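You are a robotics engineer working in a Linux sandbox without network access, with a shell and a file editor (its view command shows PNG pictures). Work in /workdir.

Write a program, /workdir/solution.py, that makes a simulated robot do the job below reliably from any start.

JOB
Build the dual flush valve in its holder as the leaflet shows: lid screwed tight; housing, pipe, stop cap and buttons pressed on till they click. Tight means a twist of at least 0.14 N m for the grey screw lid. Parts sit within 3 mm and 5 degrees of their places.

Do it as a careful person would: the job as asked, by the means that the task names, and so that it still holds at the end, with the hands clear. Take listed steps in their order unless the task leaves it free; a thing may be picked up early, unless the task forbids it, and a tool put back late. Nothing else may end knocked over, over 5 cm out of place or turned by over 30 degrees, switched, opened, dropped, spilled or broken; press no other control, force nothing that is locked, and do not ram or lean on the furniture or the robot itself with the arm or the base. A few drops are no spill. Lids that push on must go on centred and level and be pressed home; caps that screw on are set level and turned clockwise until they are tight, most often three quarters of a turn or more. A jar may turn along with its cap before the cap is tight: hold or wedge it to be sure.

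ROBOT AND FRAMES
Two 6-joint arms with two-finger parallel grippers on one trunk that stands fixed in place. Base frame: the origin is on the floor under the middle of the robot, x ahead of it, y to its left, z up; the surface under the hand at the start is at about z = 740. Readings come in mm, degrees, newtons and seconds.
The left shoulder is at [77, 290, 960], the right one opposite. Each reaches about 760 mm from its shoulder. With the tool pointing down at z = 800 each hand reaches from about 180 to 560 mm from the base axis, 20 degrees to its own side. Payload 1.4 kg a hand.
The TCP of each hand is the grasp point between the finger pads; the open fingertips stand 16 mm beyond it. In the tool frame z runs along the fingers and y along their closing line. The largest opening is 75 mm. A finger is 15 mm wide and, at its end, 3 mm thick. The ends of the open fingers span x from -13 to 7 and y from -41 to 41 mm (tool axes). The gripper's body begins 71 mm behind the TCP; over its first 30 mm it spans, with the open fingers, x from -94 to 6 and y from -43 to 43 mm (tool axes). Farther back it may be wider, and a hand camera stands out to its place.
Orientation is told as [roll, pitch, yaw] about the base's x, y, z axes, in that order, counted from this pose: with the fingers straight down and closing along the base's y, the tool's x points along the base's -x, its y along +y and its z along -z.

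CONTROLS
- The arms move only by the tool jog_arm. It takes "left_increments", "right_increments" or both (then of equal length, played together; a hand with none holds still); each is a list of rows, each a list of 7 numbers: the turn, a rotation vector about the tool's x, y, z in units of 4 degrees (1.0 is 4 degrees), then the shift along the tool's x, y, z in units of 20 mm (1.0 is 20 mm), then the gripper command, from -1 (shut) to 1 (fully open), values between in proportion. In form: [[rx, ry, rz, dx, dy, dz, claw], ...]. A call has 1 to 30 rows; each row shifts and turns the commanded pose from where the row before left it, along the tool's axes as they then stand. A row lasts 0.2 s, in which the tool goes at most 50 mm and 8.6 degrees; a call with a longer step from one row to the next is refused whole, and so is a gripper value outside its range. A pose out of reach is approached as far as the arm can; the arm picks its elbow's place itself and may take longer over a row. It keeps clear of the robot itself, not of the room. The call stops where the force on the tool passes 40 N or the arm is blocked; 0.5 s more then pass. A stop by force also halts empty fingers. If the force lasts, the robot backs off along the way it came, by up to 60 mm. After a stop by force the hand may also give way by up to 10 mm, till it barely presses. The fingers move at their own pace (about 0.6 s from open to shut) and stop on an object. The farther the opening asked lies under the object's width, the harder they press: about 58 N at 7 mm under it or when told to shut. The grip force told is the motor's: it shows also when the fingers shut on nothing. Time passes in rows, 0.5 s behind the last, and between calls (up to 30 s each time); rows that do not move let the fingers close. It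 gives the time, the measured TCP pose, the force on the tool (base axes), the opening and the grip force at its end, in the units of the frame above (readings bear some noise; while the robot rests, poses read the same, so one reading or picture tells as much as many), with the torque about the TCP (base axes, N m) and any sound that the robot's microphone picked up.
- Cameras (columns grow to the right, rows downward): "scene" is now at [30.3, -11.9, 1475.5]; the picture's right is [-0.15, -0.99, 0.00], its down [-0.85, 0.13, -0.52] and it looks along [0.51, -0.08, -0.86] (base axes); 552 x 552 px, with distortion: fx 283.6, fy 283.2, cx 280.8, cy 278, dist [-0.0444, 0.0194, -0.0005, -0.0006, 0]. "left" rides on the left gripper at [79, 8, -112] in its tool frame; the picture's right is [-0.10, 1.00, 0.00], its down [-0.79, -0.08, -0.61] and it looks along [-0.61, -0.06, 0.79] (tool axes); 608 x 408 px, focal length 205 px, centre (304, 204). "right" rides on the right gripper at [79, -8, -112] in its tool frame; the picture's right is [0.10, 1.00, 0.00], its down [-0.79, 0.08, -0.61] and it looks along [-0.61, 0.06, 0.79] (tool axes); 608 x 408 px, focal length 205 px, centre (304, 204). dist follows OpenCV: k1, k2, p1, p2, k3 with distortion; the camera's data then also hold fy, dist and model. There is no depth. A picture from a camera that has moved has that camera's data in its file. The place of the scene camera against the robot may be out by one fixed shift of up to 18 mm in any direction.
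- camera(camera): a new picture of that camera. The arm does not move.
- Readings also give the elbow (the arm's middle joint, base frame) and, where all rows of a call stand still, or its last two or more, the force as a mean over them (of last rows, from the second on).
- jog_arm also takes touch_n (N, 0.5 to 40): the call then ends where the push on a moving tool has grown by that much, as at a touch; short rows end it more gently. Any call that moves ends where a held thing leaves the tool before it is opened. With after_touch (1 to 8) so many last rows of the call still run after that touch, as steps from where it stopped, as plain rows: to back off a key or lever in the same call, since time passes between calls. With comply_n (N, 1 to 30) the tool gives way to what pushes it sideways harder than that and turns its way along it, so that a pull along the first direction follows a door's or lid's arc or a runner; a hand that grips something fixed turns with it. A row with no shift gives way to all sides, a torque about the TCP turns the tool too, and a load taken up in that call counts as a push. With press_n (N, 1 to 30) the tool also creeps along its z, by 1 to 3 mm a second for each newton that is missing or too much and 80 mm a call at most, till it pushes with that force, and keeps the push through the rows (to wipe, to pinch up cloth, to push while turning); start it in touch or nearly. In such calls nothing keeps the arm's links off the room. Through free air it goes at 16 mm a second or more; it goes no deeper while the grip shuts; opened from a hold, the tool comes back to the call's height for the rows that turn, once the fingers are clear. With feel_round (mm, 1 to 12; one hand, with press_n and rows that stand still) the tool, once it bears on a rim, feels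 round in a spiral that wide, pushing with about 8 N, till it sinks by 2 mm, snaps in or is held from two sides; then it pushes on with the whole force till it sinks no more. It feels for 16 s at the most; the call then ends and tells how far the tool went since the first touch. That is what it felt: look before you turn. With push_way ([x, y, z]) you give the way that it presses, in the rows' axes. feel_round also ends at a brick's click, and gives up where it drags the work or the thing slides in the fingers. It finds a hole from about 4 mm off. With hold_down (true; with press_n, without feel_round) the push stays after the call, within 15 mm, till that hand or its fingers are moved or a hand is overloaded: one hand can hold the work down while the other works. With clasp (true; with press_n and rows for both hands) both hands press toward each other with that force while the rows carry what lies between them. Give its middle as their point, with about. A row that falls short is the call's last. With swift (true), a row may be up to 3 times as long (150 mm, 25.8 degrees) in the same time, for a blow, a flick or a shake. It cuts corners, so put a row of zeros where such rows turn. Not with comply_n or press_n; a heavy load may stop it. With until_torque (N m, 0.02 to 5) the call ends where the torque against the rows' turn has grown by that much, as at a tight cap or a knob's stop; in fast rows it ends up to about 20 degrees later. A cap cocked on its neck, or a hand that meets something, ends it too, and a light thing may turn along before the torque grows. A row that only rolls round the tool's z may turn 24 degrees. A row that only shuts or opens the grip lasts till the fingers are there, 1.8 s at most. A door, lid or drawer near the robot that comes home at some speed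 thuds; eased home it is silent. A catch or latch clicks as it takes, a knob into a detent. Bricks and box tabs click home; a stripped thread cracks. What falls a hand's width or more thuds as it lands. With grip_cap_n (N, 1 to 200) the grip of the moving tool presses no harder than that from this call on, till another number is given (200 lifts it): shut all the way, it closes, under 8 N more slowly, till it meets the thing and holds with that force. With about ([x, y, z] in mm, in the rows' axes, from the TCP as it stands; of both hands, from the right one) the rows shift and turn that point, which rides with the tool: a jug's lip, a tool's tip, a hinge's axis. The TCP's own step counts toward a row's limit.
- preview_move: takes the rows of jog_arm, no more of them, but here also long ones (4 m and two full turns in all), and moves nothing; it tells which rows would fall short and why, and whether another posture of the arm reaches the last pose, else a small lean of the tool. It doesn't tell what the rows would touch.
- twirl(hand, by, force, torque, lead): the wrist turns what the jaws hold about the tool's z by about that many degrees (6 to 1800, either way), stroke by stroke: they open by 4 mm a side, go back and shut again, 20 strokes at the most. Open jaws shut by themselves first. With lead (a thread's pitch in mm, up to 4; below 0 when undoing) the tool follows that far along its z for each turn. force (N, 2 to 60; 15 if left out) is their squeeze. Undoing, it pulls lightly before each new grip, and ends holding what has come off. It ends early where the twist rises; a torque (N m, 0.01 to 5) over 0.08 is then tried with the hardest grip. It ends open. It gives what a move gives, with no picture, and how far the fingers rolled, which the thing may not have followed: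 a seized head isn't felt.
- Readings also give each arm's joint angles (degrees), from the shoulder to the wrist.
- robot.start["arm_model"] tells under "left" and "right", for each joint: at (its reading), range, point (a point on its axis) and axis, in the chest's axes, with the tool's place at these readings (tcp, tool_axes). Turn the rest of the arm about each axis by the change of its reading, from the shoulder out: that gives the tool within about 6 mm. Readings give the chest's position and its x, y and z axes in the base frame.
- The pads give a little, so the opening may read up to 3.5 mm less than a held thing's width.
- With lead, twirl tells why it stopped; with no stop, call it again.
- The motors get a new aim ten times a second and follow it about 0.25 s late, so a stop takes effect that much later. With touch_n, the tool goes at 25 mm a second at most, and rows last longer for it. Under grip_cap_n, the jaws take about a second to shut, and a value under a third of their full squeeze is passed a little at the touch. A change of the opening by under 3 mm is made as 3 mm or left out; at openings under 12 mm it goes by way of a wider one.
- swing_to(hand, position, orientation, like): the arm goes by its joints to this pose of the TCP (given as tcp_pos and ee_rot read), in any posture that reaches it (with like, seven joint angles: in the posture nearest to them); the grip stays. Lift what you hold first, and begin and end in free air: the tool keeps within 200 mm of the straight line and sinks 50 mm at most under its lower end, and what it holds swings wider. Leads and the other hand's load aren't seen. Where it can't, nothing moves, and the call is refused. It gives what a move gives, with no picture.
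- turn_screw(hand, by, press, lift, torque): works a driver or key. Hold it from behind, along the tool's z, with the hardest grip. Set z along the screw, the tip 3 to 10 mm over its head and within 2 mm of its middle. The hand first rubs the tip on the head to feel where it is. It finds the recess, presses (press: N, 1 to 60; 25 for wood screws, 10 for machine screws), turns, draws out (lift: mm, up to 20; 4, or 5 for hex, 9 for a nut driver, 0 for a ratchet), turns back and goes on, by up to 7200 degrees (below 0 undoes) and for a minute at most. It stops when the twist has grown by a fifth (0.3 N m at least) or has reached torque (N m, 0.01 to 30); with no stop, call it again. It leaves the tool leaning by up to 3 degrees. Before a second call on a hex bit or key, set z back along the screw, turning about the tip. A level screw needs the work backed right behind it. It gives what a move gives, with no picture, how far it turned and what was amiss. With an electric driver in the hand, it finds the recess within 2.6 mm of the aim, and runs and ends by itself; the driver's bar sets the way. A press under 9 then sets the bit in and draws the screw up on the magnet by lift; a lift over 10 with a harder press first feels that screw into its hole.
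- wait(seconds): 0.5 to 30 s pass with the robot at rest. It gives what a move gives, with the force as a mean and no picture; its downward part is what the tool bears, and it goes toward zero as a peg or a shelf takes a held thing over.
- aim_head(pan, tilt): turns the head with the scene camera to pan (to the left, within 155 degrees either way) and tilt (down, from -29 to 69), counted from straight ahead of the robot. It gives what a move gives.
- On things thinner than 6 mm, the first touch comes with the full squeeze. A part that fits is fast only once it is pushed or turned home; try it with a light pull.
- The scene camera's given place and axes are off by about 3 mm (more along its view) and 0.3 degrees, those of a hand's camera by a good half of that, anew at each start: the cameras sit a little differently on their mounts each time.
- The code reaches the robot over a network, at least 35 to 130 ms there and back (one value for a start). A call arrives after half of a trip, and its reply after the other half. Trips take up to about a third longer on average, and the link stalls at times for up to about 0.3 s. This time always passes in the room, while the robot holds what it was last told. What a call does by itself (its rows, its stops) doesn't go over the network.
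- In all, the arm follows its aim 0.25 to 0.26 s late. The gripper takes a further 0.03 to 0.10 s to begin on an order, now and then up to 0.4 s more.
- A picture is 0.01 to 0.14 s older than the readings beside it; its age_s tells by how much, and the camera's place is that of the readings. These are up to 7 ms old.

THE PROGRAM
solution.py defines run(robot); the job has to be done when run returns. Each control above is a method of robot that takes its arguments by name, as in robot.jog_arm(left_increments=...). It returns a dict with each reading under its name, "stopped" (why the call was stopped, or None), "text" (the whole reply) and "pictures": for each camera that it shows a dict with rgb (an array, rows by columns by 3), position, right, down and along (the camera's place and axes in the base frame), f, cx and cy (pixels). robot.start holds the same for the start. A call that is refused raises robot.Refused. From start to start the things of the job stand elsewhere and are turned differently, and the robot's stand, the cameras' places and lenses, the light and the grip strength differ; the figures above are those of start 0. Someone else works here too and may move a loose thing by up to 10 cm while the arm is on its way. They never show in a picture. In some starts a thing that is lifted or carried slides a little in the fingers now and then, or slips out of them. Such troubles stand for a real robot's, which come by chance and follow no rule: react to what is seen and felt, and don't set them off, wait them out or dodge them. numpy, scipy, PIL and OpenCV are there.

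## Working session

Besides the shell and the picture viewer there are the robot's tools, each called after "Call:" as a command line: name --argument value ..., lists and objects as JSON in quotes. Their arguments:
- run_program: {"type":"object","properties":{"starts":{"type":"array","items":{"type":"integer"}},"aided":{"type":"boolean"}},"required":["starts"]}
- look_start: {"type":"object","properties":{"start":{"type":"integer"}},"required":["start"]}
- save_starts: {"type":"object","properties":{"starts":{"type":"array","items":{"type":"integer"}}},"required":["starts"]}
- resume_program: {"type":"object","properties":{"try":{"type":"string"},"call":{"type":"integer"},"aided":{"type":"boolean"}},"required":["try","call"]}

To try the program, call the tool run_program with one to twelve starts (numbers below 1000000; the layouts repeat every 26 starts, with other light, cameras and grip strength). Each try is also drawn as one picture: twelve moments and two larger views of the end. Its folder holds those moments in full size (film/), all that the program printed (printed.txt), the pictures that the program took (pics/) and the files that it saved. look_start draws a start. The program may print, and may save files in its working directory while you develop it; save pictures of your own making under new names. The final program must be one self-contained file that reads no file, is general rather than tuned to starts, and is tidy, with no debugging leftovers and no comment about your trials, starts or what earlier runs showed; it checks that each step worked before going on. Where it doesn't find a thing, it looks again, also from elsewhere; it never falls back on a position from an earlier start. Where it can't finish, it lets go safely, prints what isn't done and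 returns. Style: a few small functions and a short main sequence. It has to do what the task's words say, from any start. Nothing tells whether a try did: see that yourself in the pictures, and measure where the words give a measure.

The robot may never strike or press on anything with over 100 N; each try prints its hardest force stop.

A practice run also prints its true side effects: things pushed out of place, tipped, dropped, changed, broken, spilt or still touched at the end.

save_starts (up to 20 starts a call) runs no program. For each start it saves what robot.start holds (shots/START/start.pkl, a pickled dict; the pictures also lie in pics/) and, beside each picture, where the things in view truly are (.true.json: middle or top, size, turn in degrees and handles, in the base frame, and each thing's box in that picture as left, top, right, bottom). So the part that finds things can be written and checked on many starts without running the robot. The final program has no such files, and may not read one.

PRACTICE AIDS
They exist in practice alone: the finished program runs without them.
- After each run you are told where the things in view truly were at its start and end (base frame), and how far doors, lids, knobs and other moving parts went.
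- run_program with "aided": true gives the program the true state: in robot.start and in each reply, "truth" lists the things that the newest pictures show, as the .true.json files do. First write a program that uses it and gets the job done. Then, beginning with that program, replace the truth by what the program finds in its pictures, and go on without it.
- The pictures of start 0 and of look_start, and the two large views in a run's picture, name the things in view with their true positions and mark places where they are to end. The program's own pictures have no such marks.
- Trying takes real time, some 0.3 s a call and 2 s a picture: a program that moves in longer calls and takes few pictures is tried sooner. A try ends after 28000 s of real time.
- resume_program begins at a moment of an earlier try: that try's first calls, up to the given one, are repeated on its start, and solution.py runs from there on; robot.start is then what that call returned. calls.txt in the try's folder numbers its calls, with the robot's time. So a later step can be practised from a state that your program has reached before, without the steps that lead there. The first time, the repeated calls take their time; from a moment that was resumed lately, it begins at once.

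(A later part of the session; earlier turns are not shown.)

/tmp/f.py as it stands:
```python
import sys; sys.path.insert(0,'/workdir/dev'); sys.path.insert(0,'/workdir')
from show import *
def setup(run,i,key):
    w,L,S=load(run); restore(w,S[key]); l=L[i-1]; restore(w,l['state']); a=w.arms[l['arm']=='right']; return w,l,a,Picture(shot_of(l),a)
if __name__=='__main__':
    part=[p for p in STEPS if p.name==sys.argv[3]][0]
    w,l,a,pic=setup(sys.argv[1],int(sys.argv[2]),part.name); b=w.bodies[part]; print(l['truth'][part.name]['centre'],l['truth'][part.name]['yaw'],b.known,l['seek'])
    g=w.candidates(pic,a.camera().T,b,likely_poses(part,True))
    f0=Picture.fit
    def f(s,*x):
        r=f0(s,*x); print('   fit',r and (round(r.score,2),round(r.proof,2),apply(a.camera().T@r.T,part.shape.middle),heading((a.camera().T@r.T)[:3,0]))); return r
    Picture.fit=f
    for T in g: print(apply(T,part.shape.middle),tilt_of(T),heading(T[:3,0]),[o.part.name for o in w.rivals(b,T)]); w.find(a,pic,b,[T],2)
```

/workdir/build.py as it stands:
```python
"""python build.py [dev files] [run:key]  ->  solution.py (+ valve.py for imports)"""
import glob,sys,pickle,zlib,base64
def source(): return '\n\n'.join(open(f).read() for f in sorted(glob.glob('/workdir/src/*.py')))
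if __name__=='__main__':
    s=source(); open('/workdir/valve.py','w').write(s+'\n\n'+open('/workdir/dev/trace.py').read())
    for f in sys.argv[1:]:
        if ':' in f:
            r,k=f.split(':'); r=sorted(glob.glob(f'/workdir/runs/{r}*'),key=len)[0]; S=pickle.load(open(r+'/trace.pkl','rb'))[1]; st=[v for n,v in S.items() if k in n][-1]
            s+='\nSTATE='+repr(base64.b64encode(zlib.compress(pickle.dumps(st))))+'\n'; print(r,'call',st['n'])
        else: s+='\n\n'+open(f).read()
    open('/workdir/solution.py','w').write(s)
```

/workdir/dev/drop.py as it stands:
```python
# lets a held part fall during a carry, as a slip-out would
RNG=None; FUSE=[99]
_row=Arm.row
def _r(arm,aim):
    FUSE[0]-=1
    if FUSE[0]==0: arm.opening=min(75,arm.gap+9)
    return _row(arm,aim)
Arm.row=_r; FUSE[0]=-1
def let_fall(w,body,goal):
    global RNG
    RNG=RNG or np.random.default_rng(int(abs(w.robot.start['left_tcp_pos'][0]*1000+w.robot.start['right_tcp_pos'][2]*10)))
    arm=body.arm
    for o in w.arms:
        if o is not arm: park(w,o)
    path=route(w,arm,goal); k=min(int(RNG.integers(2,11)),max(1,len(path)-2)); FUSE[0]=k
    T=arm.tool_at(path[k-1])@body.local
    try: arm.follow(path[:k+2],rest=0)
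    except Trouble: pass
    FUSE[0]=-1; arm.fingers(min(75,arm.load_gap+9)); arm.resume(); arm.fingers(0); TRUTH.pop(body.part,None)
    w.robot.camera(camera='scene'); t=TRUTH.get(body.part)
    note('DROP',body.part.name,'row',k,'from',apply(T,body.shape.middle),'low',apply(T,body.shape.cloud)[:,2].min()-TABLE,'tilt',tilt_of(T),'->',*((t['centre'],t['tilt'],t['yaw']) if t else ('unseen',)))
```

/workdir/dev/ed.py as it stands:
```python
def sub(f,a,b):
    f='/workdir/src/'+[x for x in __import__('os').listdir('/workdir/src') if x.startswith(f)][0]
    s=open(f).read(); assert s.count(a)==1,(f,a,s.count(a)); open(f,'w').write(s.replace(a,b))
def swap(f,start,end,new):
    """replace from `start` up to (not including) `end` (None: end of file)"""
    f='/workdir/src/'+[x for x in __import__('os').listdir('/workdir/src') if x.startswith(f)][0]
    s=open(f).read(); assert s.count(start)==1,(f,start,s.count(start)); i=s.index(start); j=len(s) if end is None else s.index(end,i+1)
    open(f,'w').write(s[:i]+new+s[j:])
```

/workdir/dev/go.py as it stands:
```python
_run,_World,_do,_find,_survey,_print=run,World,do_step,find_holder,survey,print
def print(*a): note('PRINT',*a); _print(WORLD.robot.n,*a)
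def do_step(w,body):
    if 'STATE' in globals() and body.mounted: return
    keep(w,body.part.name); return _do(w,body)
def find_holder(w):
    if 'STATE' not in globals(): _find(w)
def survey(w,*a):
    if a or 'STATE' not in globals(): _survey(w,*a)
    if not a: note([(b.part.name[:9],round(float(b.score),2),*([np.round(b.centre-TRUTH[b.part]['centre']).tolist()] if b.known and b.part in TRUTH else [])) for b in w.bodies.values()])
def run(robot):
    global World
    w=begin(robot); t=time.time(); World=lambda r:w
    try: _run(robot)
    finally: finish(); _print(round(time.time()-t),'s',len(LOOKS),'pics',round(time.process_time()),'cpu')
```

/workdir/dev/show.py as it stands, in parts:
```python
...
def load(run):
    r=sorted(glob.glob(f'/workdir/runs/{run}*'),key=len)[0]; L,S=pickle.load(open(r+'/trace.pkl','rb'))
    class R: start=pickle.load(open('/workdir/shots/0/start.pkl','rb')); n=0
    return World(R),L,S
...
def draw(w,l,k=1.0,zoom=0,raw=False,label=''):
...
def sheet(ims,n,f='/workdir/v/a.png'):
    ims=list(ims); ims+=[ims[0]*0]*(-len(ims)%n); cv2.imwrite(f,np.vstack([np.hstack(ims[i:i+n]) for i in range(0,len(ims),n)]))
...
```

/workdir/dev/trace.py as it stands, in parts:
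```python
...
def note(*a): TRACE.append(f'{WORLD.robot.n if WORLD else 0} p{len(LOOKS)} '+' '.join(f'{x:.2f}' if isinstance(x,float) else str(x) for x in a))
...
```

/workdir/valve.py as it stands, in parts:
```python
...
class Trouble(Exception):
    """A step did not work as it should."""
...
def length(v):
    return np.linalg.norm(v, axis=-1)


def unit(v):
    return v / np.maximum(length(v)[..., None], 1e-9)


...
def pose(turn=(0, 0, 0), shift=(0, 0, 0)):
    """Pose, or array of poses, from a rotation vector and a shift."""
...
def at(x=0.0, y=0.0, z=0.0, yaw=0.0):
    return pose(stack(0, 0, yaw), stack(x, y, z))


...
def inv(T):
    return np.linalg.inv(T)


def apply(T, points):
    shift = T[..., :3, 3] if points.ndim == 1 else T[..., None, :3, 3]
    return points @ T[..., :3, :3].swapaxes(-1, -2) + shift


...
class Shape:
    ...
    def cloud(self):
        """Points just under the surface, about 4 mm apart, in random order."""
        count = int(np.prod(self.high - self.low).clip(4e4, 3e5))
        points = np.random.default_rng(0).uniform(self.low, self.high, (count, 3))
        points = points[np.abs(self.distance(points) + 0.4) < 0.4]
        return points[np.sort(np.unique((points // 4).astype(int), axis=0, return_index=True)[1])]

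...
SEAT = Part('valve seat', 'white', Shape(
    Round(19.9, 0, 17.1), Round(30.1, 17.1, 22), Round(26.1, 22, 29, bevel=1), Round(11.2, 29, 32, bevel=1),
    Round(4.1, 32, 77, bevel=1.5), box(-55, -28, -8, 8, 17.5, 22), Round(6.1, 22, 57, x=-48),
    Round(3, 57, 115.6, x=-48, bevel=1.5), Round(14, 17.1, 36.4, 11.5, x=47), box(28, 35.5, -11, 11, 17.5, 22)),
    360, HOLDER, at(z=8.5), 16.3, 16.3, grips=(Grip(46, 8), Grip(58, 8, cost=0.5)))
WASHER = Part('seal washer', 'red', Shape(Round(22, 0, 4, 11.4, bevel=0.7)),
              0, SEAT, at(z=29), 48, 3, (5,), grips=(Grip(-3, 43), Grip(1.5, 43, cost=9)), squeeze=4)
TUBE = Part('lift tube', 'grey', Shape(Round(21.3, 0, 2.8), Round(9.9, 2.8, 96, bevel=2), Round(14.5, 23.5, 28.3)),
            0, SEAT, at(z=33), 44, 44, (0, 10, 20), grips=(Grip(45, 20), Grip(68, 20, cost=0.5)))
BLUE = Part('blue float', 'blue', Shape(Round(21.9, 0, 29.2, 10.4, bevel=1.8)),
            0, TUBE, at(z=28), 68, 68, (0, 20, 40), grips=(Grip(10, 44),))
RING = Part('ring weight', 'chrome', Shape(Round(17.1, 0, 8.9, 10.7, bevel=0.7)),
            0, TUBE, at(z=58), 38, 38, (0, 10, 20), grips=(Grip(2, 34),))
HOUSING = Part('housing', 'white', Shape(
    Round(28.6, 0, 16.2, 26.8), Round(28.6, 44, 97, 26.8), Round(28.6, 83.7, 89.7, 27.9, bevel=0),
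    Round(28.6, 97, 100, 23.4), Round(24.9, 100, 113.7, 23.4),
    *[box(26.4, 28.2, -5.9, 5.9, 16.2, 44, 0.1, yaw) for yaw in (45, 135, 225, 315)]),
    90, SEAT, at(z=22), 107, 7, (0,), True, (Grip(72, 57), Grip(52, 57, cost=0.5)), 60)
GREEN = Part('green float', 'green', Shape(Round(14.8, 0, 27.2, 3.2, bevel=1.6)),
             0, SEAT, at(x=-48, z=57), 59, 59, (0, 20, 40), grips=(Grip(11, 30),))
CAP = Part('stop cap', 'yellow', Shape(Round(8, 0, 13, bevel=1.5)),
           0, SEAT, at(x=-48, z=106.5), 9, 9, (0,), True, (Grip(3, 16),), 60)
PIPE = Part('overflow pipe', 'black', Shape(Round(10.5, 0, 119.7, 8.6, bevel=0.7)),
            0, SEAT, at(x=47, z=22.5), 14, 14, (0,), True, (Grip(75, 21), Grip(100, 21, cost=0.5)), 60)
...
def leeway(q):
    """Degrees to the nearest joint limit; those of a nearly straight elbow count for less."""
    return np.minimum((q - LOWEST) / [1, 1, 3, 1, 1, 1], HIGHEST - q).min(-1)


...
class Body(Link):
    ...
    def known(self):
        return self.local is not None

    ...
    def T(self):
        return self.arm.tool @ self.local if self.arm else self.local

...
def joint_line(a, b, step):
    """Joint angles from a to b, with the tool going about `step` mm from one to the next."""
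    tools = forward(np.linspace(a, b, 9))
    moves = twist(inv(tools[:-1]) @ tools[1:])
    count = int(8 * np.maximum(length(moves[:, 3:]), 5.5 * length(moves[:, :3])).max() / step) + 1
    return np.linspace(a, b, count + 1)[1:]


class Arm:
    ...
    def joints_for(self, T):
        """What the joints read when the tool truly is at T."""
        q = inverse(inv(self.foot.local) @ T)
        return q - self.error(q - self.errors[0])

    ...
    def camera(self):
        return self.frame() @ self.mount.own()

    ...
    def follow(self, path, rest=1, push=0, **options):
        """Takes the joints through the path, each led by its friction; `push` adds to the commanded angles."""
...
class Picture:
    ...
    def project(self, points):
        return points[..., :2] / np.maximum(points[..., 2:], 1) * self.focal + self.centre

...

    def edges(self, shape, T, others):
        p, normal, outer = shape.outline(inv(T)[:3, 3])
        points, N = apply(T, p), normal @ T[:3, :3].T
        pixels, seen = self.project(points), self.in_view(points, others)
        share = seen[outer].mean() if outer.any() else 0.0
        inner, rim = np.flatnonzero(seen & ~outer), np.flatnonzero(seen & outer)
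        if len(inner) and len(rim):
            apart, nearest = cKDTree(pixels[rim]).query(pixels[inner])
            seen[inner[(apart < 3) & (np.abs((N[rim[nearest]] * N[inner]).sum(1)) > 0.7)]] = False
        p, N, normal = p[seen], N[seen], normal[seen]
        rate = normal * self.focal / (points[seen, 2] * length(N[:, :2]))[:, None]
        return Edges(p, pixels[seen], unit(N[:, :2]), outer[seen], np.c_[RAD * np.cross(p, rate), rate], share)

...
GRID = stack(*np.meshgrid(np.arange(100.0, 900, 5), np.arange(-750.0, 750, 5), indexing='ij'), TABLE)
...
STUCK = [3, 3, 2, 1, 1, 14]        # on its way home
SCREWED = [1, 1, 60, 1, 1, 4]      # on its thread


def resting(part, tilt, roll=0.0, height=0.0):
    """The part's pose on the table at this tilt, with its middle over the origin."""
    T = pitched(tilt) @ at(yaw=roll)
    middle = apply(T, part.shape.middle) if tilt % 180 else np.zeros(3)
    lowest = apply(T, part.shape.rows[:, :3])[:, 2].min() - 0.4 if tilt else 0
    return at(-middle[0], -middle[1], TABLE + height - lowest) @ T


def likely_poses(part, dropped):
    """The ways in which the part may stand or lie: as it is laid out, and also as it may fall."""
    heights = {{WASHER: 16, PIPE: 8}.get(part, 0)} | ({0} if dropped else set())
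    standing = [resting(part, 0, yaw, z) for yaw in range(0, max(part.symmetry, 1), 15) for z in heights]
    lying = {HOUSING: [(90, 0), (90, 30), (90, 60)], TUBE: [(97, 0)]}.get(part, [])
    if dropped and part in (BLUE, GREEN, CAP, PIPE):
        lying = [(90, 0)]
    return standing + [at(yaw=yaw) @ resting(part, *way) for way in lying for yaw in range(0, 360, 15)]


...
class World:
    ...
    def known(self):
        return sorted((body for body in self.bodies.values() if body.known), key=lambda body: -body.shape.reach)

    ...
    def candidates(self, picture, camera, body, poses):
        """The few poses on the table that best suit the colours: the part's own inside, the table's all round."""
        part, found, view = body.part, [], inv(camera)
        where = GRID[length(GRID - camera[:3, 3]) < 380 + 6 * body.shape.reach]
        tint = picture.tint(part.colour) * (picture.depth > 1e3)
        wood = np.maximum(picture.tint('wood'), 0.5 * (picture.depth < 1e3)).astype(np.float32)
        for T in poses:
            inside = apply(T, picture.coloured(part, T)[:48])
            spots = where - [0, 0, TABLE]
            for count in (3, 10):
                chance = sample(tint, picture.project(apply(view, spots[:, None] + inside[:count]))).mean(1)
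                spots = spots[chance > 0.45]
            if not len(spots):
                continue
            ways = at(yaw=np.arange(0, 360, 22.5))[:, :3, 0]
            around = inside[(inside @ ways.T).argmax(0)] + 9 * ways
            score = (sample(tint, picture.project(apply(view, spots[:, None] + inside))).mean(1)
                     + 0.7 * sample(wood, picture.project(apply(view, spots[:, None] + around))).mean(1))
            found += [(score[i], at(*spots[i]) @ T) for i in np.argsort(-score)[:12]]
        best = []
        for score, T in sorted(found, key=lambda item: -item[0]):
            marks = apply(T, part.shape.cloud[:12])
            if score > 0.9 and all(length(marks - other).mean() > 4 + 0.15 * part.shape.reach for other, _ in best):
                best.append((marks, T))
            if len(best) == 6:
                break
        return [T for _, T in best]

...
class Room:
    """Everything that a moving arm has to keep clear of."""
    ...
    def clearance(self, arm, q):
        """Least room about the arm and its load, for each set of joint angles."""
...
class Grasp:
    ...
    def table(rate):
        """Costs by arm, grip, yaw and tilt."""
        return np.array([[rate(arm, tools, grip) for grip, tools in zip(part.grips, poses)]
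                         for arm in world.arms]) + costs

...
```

```bash
cd /workdir && python dev/replay.py 034_start5 034_start6 034_start7 > /tmp/before.txt 2>&1 &
cd /workdir && python dev/replay.py 034_start8 034_start9 029_start > /tmp/before2.txt 2>&1; wait; cat /tmp/before.txt /tmp/before2.txt
```

```text
Still running in the background as job /tmp/bash_jobs.1000/8bb2839c45c0 (pid 11533).
```

```bash
cd /workdir; cat /tmp/bash_jobs.1000/8bb2839c45c0/rc 2>/dev/null; pgrep -af replay.py; cat /tmp/before.txt /tmp/before2.txt; grep -n "def cover" src/*.py
```

```text
0
034_start55 10 hold:87 seat:75 wash:101 tube:81 blue:95 weig:97 hous:81 gree:96 cap:100 pipe:94 lid:79 smal:82 larg:91(YAW 180) 49
034_start69 10 hold:86 seat:80 wash:99 tube:74 blue:101 weig:98 hous:77 gree:84 cap:70 pipe:99 lid:80 smal:NONE larg:92(YAW -180) 46
034_start70 10 hold:90 seat:85 wash:97 tube:77 blue:91 weig:94 hous:75 gree:93 cap:87 pipe:99 lid:78(YAW -178) smal:81 larg:81(YAW -177) 44
034_start71 10 hold:89 seat:81 wash:96 tube:83 blue:102 weig:88 hous:78 gree:92 cap:74 pipe:100 lid:84 smal:87 larg:92(YAW -180) 44
034_start72 10 hold:90 seat:83 wash:100 tube:87 blue:95 weig:91 hous:81 gree:102 cap:89 pipe:106 lid:87 smal:85 larg:82(YAW -179) 42
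034_start73 10 hold:85 seat:83 wash:92 tube:85 blue:96 weig:87 hous:77 gree:95 cap:87 pipe:102 lid:79(YAW 178) smal:88 larg:68(YAW 164) 46
034_start74 10 hold:91 seat:86 wash:101 tube:89 blue:97 weig:86 hous:86 gree:96 cap:88 pipe:99 lid:82 smal:NONE larg:80(YAW -180) 42
034_start75 22 hold:89 seat:82 wash:90 tube:89 blue:100 weig:88 hous:83 gree:93 cap:97 pipe:86 lid:82 smal:76 larg:92(YAW 179) 104
034_start76 10 hold:91 seat:81 wash:101 tube:84 blue:90 weig:83 hous:80 gree:92 cap:94 pipe:102 lid:80 smal:78 larg:88(YAW -180) 42
034_start77 18 hold:85 seat:84 wash:100 tube:89 blue:95 weig:92 hous:78 gree:101 cap:96 pipe:105 lid:81 smal:86 larg:95(YAW -179) 85
034_start82 16 hold:82 seat:77(OFF 65) wash:100 tube:86 blue:100 weig:89 hous:82 gree:93 cap:100 pipe:95 lid:81 smal:73 larg:97(YAW 180) 74
034_start94 10 hold:89 seat:78 wash:96 tube:89 blue:93 weig:101 hous:86 gree:92 cap:94 pipe:99 lid:84 smal:79 larg:90(YAW 180) 43
029_start52 10 hold:89 seat:84(OFF 82) wash:98 tube:88 blue:94 weig:98 hous:82 gree:90 cap:100 pipe:103 lid:75 smal:84 larg:79(YAW 179) 45
029_start53 10 hold:85 seat:84 wash:104 tube:79 blue:100 weig:89 hous:85 gree:100 cap:91 pipe:91 lid:78 smal:79 larg:82(YAW -179) 44
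029_start54 12 hold:88 seat:81 wash:102 tube:71 blue:95 weig:75 hous:84 gree:96 cap:85 pipe:103 lid:83 smal:80 larg:74(YAW -175) 48
029_start56 16 hold:87 seat:82 wash:100 tube:88 blue:99 weig:95 hous:84 gree:96 cap:99 pipe:97 lid:80 smal:66 larg:95(YAW -180) 72
029_start58 18 hold:87 seat:71 wash:99 tube:82 blue:97 weig:90 hous:80 gree:98 cap:99 pipe:97 lid:76 smal:87 larg:86(YAW -180) 90
029_start59 10 hold:90 seat:82 wash:95 tube:84 blue:93 weig:91 hous:73 gree:96 cap:94 pipe:93 lid:77 smal:68 larg:80(YAW -177) 44
029_start61 10 hold:92 seat:82 wash:100 tube:85 blue:92 weig:84 hous:76 gree:101 cap:99 pipe:102 lid:76 smal:73 larg:83(YAW -179) 48
029_start65 10 hold:88 seat:79 wash:99 tube:84 blue:96 weig:81 hous:80 gree:96 cap:87 pipe:94 lid:73 smal:91 larg:NONE 46
029_start66 10 hold:88 seat:NONE wash:100 tube:90 blue:99 weig:91 hous:81 gree:99 cap:80 pipe:92 lid:65 smal:67 larg:85(YAW -180) 40
029_start68 11 hold:89 seat:79 wash:96 tube:87 blue:91 weig:100 hous:83 gree:91 cap:97 pipe:99 lid:80 smal:80 larg:95(YAW -180) 39
```

```bash
cd /workdir && PYTHONPATH=dev python - <<'E'
from ed import *
sub('f','''    def edges(self, shape, T, others):
''','''    def cover(self, shapes):
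        """Which pixels these shapes take up, roughly."""
        mask = np.zeros(self.depth.shape, np.float32)
        for points in (apply(T, shape.cloud[:300]) for shape, T in shapes):
            if points[:, 2].min() > 30:
                cv2.fillConvexPoly(mask, cv2.convexHull(self.project(points).astype(np.int32)), 1)
        return mask

    def edges(self, shape, T, others):
''')
sub('g','''        """The few poses on the table that best suit the colours: the part's own inside, the table's all round."""
        part, found, view = body.part, [], inv(camera)
        where = GRID[length(GRID - camera[:3, 3]) < 380 + 6 * body.shape.reach]
        tint = picture.tint(part.colour) * (picture.depth > 1e3)
        wood = np.maximum(picture.tint('wood'), 0.5 * (picture.depth < 1e3)).astype(np.float32)
''','''        """The few poses on the table that best suit the colours: the part's own inside, the table's all round.

        Pixels that show another, surely known part count as table."""
        part, found, view = body.part, [], inv(camera)
        where = GRID[length(GRID - camera[:3, 3]) < 380 + 6 * body.shape.reach]
        sure = [other for other in self.known() if other is not body and (other.mounted or other.score > 0.75)]
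        taken = picture.cover((other.shape, view @ other.T) for other in sure)
        tint = picture.tint(part.colour) * (picture.depth > 1e3) * (1 - 0.7 * taken)
        wood = np.max([picture.tint('wood'), 0.5 * (picture.depth < 1e3), 0.7 * taken], axis=0).astype(np.float32)
''')
sub('g','''    lying = {HOUSING: [(90, 0), (90, 30), (90, 60)], TUBE: [(97, 0)]}.get(part, [])
    if dropped and part in (BLUE, GREEN, CAP, PIPE):
        lying = [(90, 0)]
    return standing + [at(yaw=yaw) @ resting(part, *way) for way in lying for yaw in range(0, 360, 15)]
''','''    lying = LYING.get(part, []) if dropped or part in (HOUSING, TUBE) else []
    return standing + [at(yaw=yaw) @ resting(part, *way) for way in lying for yaw in range(0, 360, 15)]
''')
sub('g','''SCREWED = [1, 1, 60, 1, 1, 4]      # on its thread
''','''SCREWED = [1, 1, 60, 1, 1, 4]      # on its thread

# Tilt and roll at which a part rests on its side.
LYING = {SEAT: [(112.6, -77.6), (112.6, 77.6)], TUBE: [(97, 0)], HOUSING: [(90, 0), (90, 30), (90, 60)],
         **dict.fromkeys((BLUE, GREEN, CAP, PIPE), [(90, 0)])}
''')
E
python build.py; python /tmp/f.py 035_start8 40 'valve seat' | head -4; for i in 51 52 53; do python /tmp/f.py 035_start4 $i 'valve seat' | head -3; done;  for i in 49 50 51; do python /tmp/f.py 035_start5 $i 'valve seat' | head -3; done
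(python dev/replay.py 034_start5 034_start6 034_start7 > /tmp/after.txt 2>&1 & python dev/replay.py 034_start8 034_start9 029_start6 029_start52 029_start54 029_start59 > /tmp/after2.txt 2>&1; wait) > /dev/null 2>&1 &
```

```text
[568.0, -153.0, 798.0] -160.0 False ['valve seat', 'lift tube', 'housing', 'stop cap', 'screw lid', 'small button', 'large button']
[ 560.  -130.   753.5] 112.6 -160.17038990691725 []
   fit (np.float64(0.24), np.float64(0.24), array([ 556.8, -128.9,  753.6]), np.float64(-160.0816202338699))
[ 582.1 -142.9  797.2] 0.0 45.0 []
[220.0, 32.0, 752.0] 85.0 False ['valve seat', 'lift tube', 'housing', 'stop cap', 'screw lid', 'small button', 'large button']
[ 705.  -210.   753.5] 112.6 175.17038990691722 []
   fit (np.float64(0.12), np.float64(0.12), array([ 704.1, -206.4,  753.7]), np.float64(168.802956739507))
[220.0, 32.0, 752.0] 85.0 False ['valve seat', 'lift tube', 'housing', 'stop cap', 'screw lid', 'small button', 'large button']
[ 210.  -150.   753.5] 112.6 79.82961009308278 []
   fit (np.float64(0.13), np.float64(0.13), array([ 210.7, -151.2,  754. ]), np.float64(82.13215686275926))
[220.0, 32.0, 752.0] 85.0 False ['valve seat', 'lift tube', 'housing', 'stop cap', 'screw lid', 'small button', 'large button']
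[825.  110.  753.5] 112.6 64.82961009308274 []
   fit (np.float64(0.12), np.float64(0.12), array([827.7, 107.1, 753.9]), np.float64(64.2143475319254))
[705.0, -125.0, 754.0] 58.0 False ['valve seat', 'lift tube', 'ring weight', 'housing', 'stop cap', 'screw lid', 'small button', 'large button']
[ 655.  -100.   753.5] 112.6 70.17038990691722 []
   fit (np.float64(0.17), np.float64(0.17), array([656.8, -99.7, 753.1]), np.float64(64.78487288179196))
[705.0, -125.0, 754.0] 58.0 False ['valve seat', 'lift tube', 'ring weight', 'housing', 'stop cap', 'screw lid', 'small button', 'large button']
[635.  -90.  753.5] 112.6 70.17038990691722 []
   fit (np.float64(0.13), np.float64(0.13), array([640.5, -94.3, 753.2]), np.float64(60.381173701372475))
[705.0, -125.0, 754.0] 58.0 False ['valve seat', 'lift tube', 'ring weight', 'housing', 'stop cap', 'screw lid', 'small button', 'large button']
[645.  -90.  753.5] 112.6 55.170389906917244 []
   fit (np.float64(0.19), np.float64(0.19), array([646.4, -89.1, 753.4]), np.float64(53.78588053048096))
```

```bash
cd /workdir && python /tmp/f.py 035_start8 40 'valve seat' | tail -12; python - <<'E'
import sys; sys.path.insert(0,'/workdir/dev')
from show import *
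ims=[]
for run,ids in (('035_start4',(51,52,53)),('035_start5',(49,50,51))):
    w,L,S=load(run); ims+=[draw(w,L[i-1],1,0,True,f'{run} {i}') for i in ids]
sheet(ims,3)
E
```

```text
[ 560.  -130.   753.5] 112.6 -160.17038990691725 []
   fit (np.float64(0.24), np.float64(0.24), array([ 556.8, -128.9,  753.6]), np.float64(-160.0816202338699))
[ 582.1 -142.9  797.2] 0.0 45.0 []
   fit (np.float64(0.43), np.float64(0.43), array([ 569.5, -155.7,  798.8]), np.float64(32.525663944531175))
[ 605.  -175.   753.5] 112.6 34.82961009308278 []
   fit (np.float64(0.13), np.float64(0.12), array([ 604.6, -173.6,  753.5]), np.float64(29.455904724341483))
[ 590.  -180.   753.5] 112.6 -154.82961009308278 []
   fit (np.float64(0.21), np.float64(0.21), array([ 580. , -183.9,  753.7]), np.float64(-164.00960328672122))
[ 567.4 -161.5  797.2] 0.0 -149.99999999999997 []
   fit (np.float64(0.8), np.float64(0.8), array([ 564.6, -157.9,  797.5]), np.float64(-160.22723588819375))
[ 570.8 -137.1  797.2] 0.0 75.0 []
   fit (np.float64(0.37), np.float64(0.37), array([ 568.8, -154. ,  798.5]), np.float64(64.56952966724192))
```

View /workdir/v/a.png

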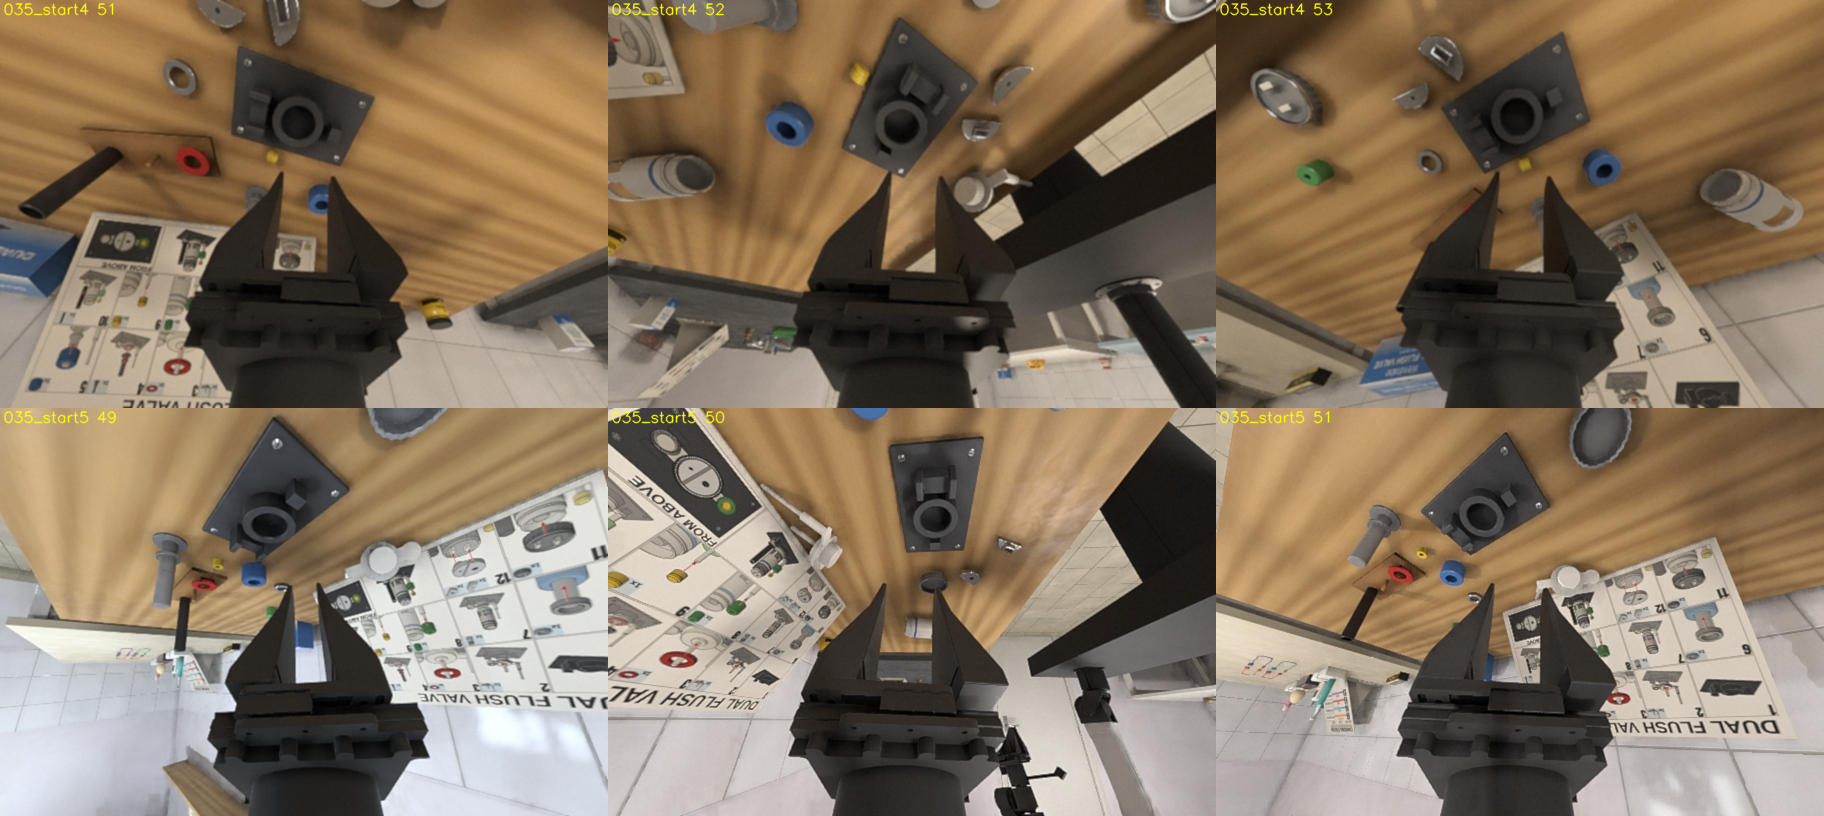

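```bash
sleep 420; pgrep -f replay.py; cat /tmp/after.txt /tmp/after2.txt | sed 's/(YAW -\?1[78][0-9])//g'
```

```text
11625
034_start55 10 hold:87 seat:80 wash:101 tube:81 blue:95 weig:97 hous:81 gree:96 cap:100 pipe:94 lid:82 smal:82 larg:91 50
034_start69 10 hold:86 seat:81 wash:99 tube:86 blue:101 weig:98 hous:77 gree:84 cap:67 pipe:99 lid:84 smal:NONE larg:91 45
034_start70 10 hold:90 seat:86 wash:96 tube:77 blue:91 weig:94 hous:75 gree:93 cap:83 pipe:99 lid:78 smal:89 larg:81 40
034_start71 10 hold:89 seat:81 wash:96 tube:83 blue:102 weig:91 hous:78 gree:93 cap:73 pipe:100 lid:84 smal:88 larg:93 40
034_start72 10 hold:90 seat:86 wash:100 tube:88 blue:95 weig:91 hous:82 gree:102 cap:89 pipe:106 lid:87 smal:82 larg:86 40
034_start73 10 hold:85 seat:83 wash:92 tube:85 blue:96 weig:88 hous:77 gree:95 cap:87 pipe:102 lid:79 smal:88 larg:68(YAW 164) 42
034_start74 10 hold:91 seat:86 wash:101 tube:91 blue:97 weig:86 hous:86 gree:96 cap:88 pipe:99 lid:79 smal:70 larg:75 38
034_start75 22 hold:89 seat:82 wash:90 tube:89 blue:100 weig:88 hous:83 gree:93 cap:97 pipe:99 lid:78 smal:81 larg:92 102
034_start76 10 hold:91 seat:81 wash:101 tube:84 blue:90 weig:83 hous:80 gree:92 cap:94 pipe:102 lid:80 smal:78 larg:88 40
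034_start82 16 hold:86 seat:77(OFF 66) wash:100 tube:86 blue:100 weig:97 hous:82 gree:93 cap:99 pipe:94 lid:81 smal:77 larg:98 71
034_start94 10 hold:89 seat:78 wash:96 tube:89 blue:93 weig:101 hous:86 gree:91 cap:94 pipe:99 lid:85 smal:79 larg:90 41
029_start61 10 hold:92 seat:81 wash:100 tube:86 blue:92 weig:84 hous:76 gree:101 cap:99 pipe:102 lid:76 smal:74 larg:83 43
029_start65 10 hold:88 seat:79 wash:99 tube:84 blue:96 weig:81 hous:80 gree:96 cap:87 pipe:94 lid:73 smal:91 larg:83 43
029_start66 10 hold:88 seat:79 wash:100 tube:90 blue:99 weig:91 hous:81 gree:99 cap:81 pipe:92 lid:70 smal:87 larg:85 40
029_start68 11 hold:89 seat:79 wash:96 tube:87 blue:91 weig:100 hous:83 gree:91 cap:97 pipe:99 lid:80 smal:80 larg:95 40
029_start52 10 hold:89 seat:84(OFF 82) wash:98 tube:88 blue:94 weig:98 hous:82 gree:90 cap:100 pipe:103 lid:75 smal:84 larg:79 42
029_start54 12 hold:88 seat:81 wash:102 tube:71 blue:95 weig:77 hous:84 gree:96 cap:85 pipe:103 lid:83 smal:80 larg:74 48
029_start59 10 hold:90 seat:82 wash:96 tube:87 blue:95 weig:93 hous:73 gree:96 cap:95 pipe:92 lid:77 smal:67 larg:76 45
```

```bash
cd /workdir && cat > dev/dropjob.py <<'E'
_carry=carry; FALL=None
def carry(w,body,T):
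    global FALL
    if FALL is None:
        r=np.random.default_rng(int(abs(w.robot.start['left_tcp_pos'][1]*1000+w.robot.start['right_tcp_pos'][0]*10)))
        FALL=[SEAT]*(r.random()<.55)+[p for p in (WASHER,TUBE,BLUE,RING,HOUSING,GREEN,PIPE) if r.random()<.33]; note('FALL',[p.name for p in FALL])
    if body.part in FALL:
        FALL.remove(body.part); a=body.arm; goal=a.joints_for(T@inv(body.local))
        if body.part is SEAT:
            ways=[a.joints_for(at(z=25)@at(*body.centre)@pose(45*unit(np.array(v,float)))@at(*-body.centre)@a.tool) for v in ((1,0,0),(-1,0,0),(0,1,0),(0,-1,0),(1,1,0),(1,-1,0),(-1,1,0),(-1,-1,0))]
            room=Room(w); goal=max(ways,key=lambda q:min(leeway(q),room.clearance(a,q[None])[0])); a.follow(joint_line(a.q,goal,20))
        let_fall(w,body,goal); raise Trouble('dropped')
    return _carry(w,body,T)
E
python build.py dev/trace.py dev/go.py dev/drop.py dev/dropjob.py && python -c "import solution" && rm -rf /tmp/src_036 && cp -r src /tmp/src_036
```

```text
(no output)
```

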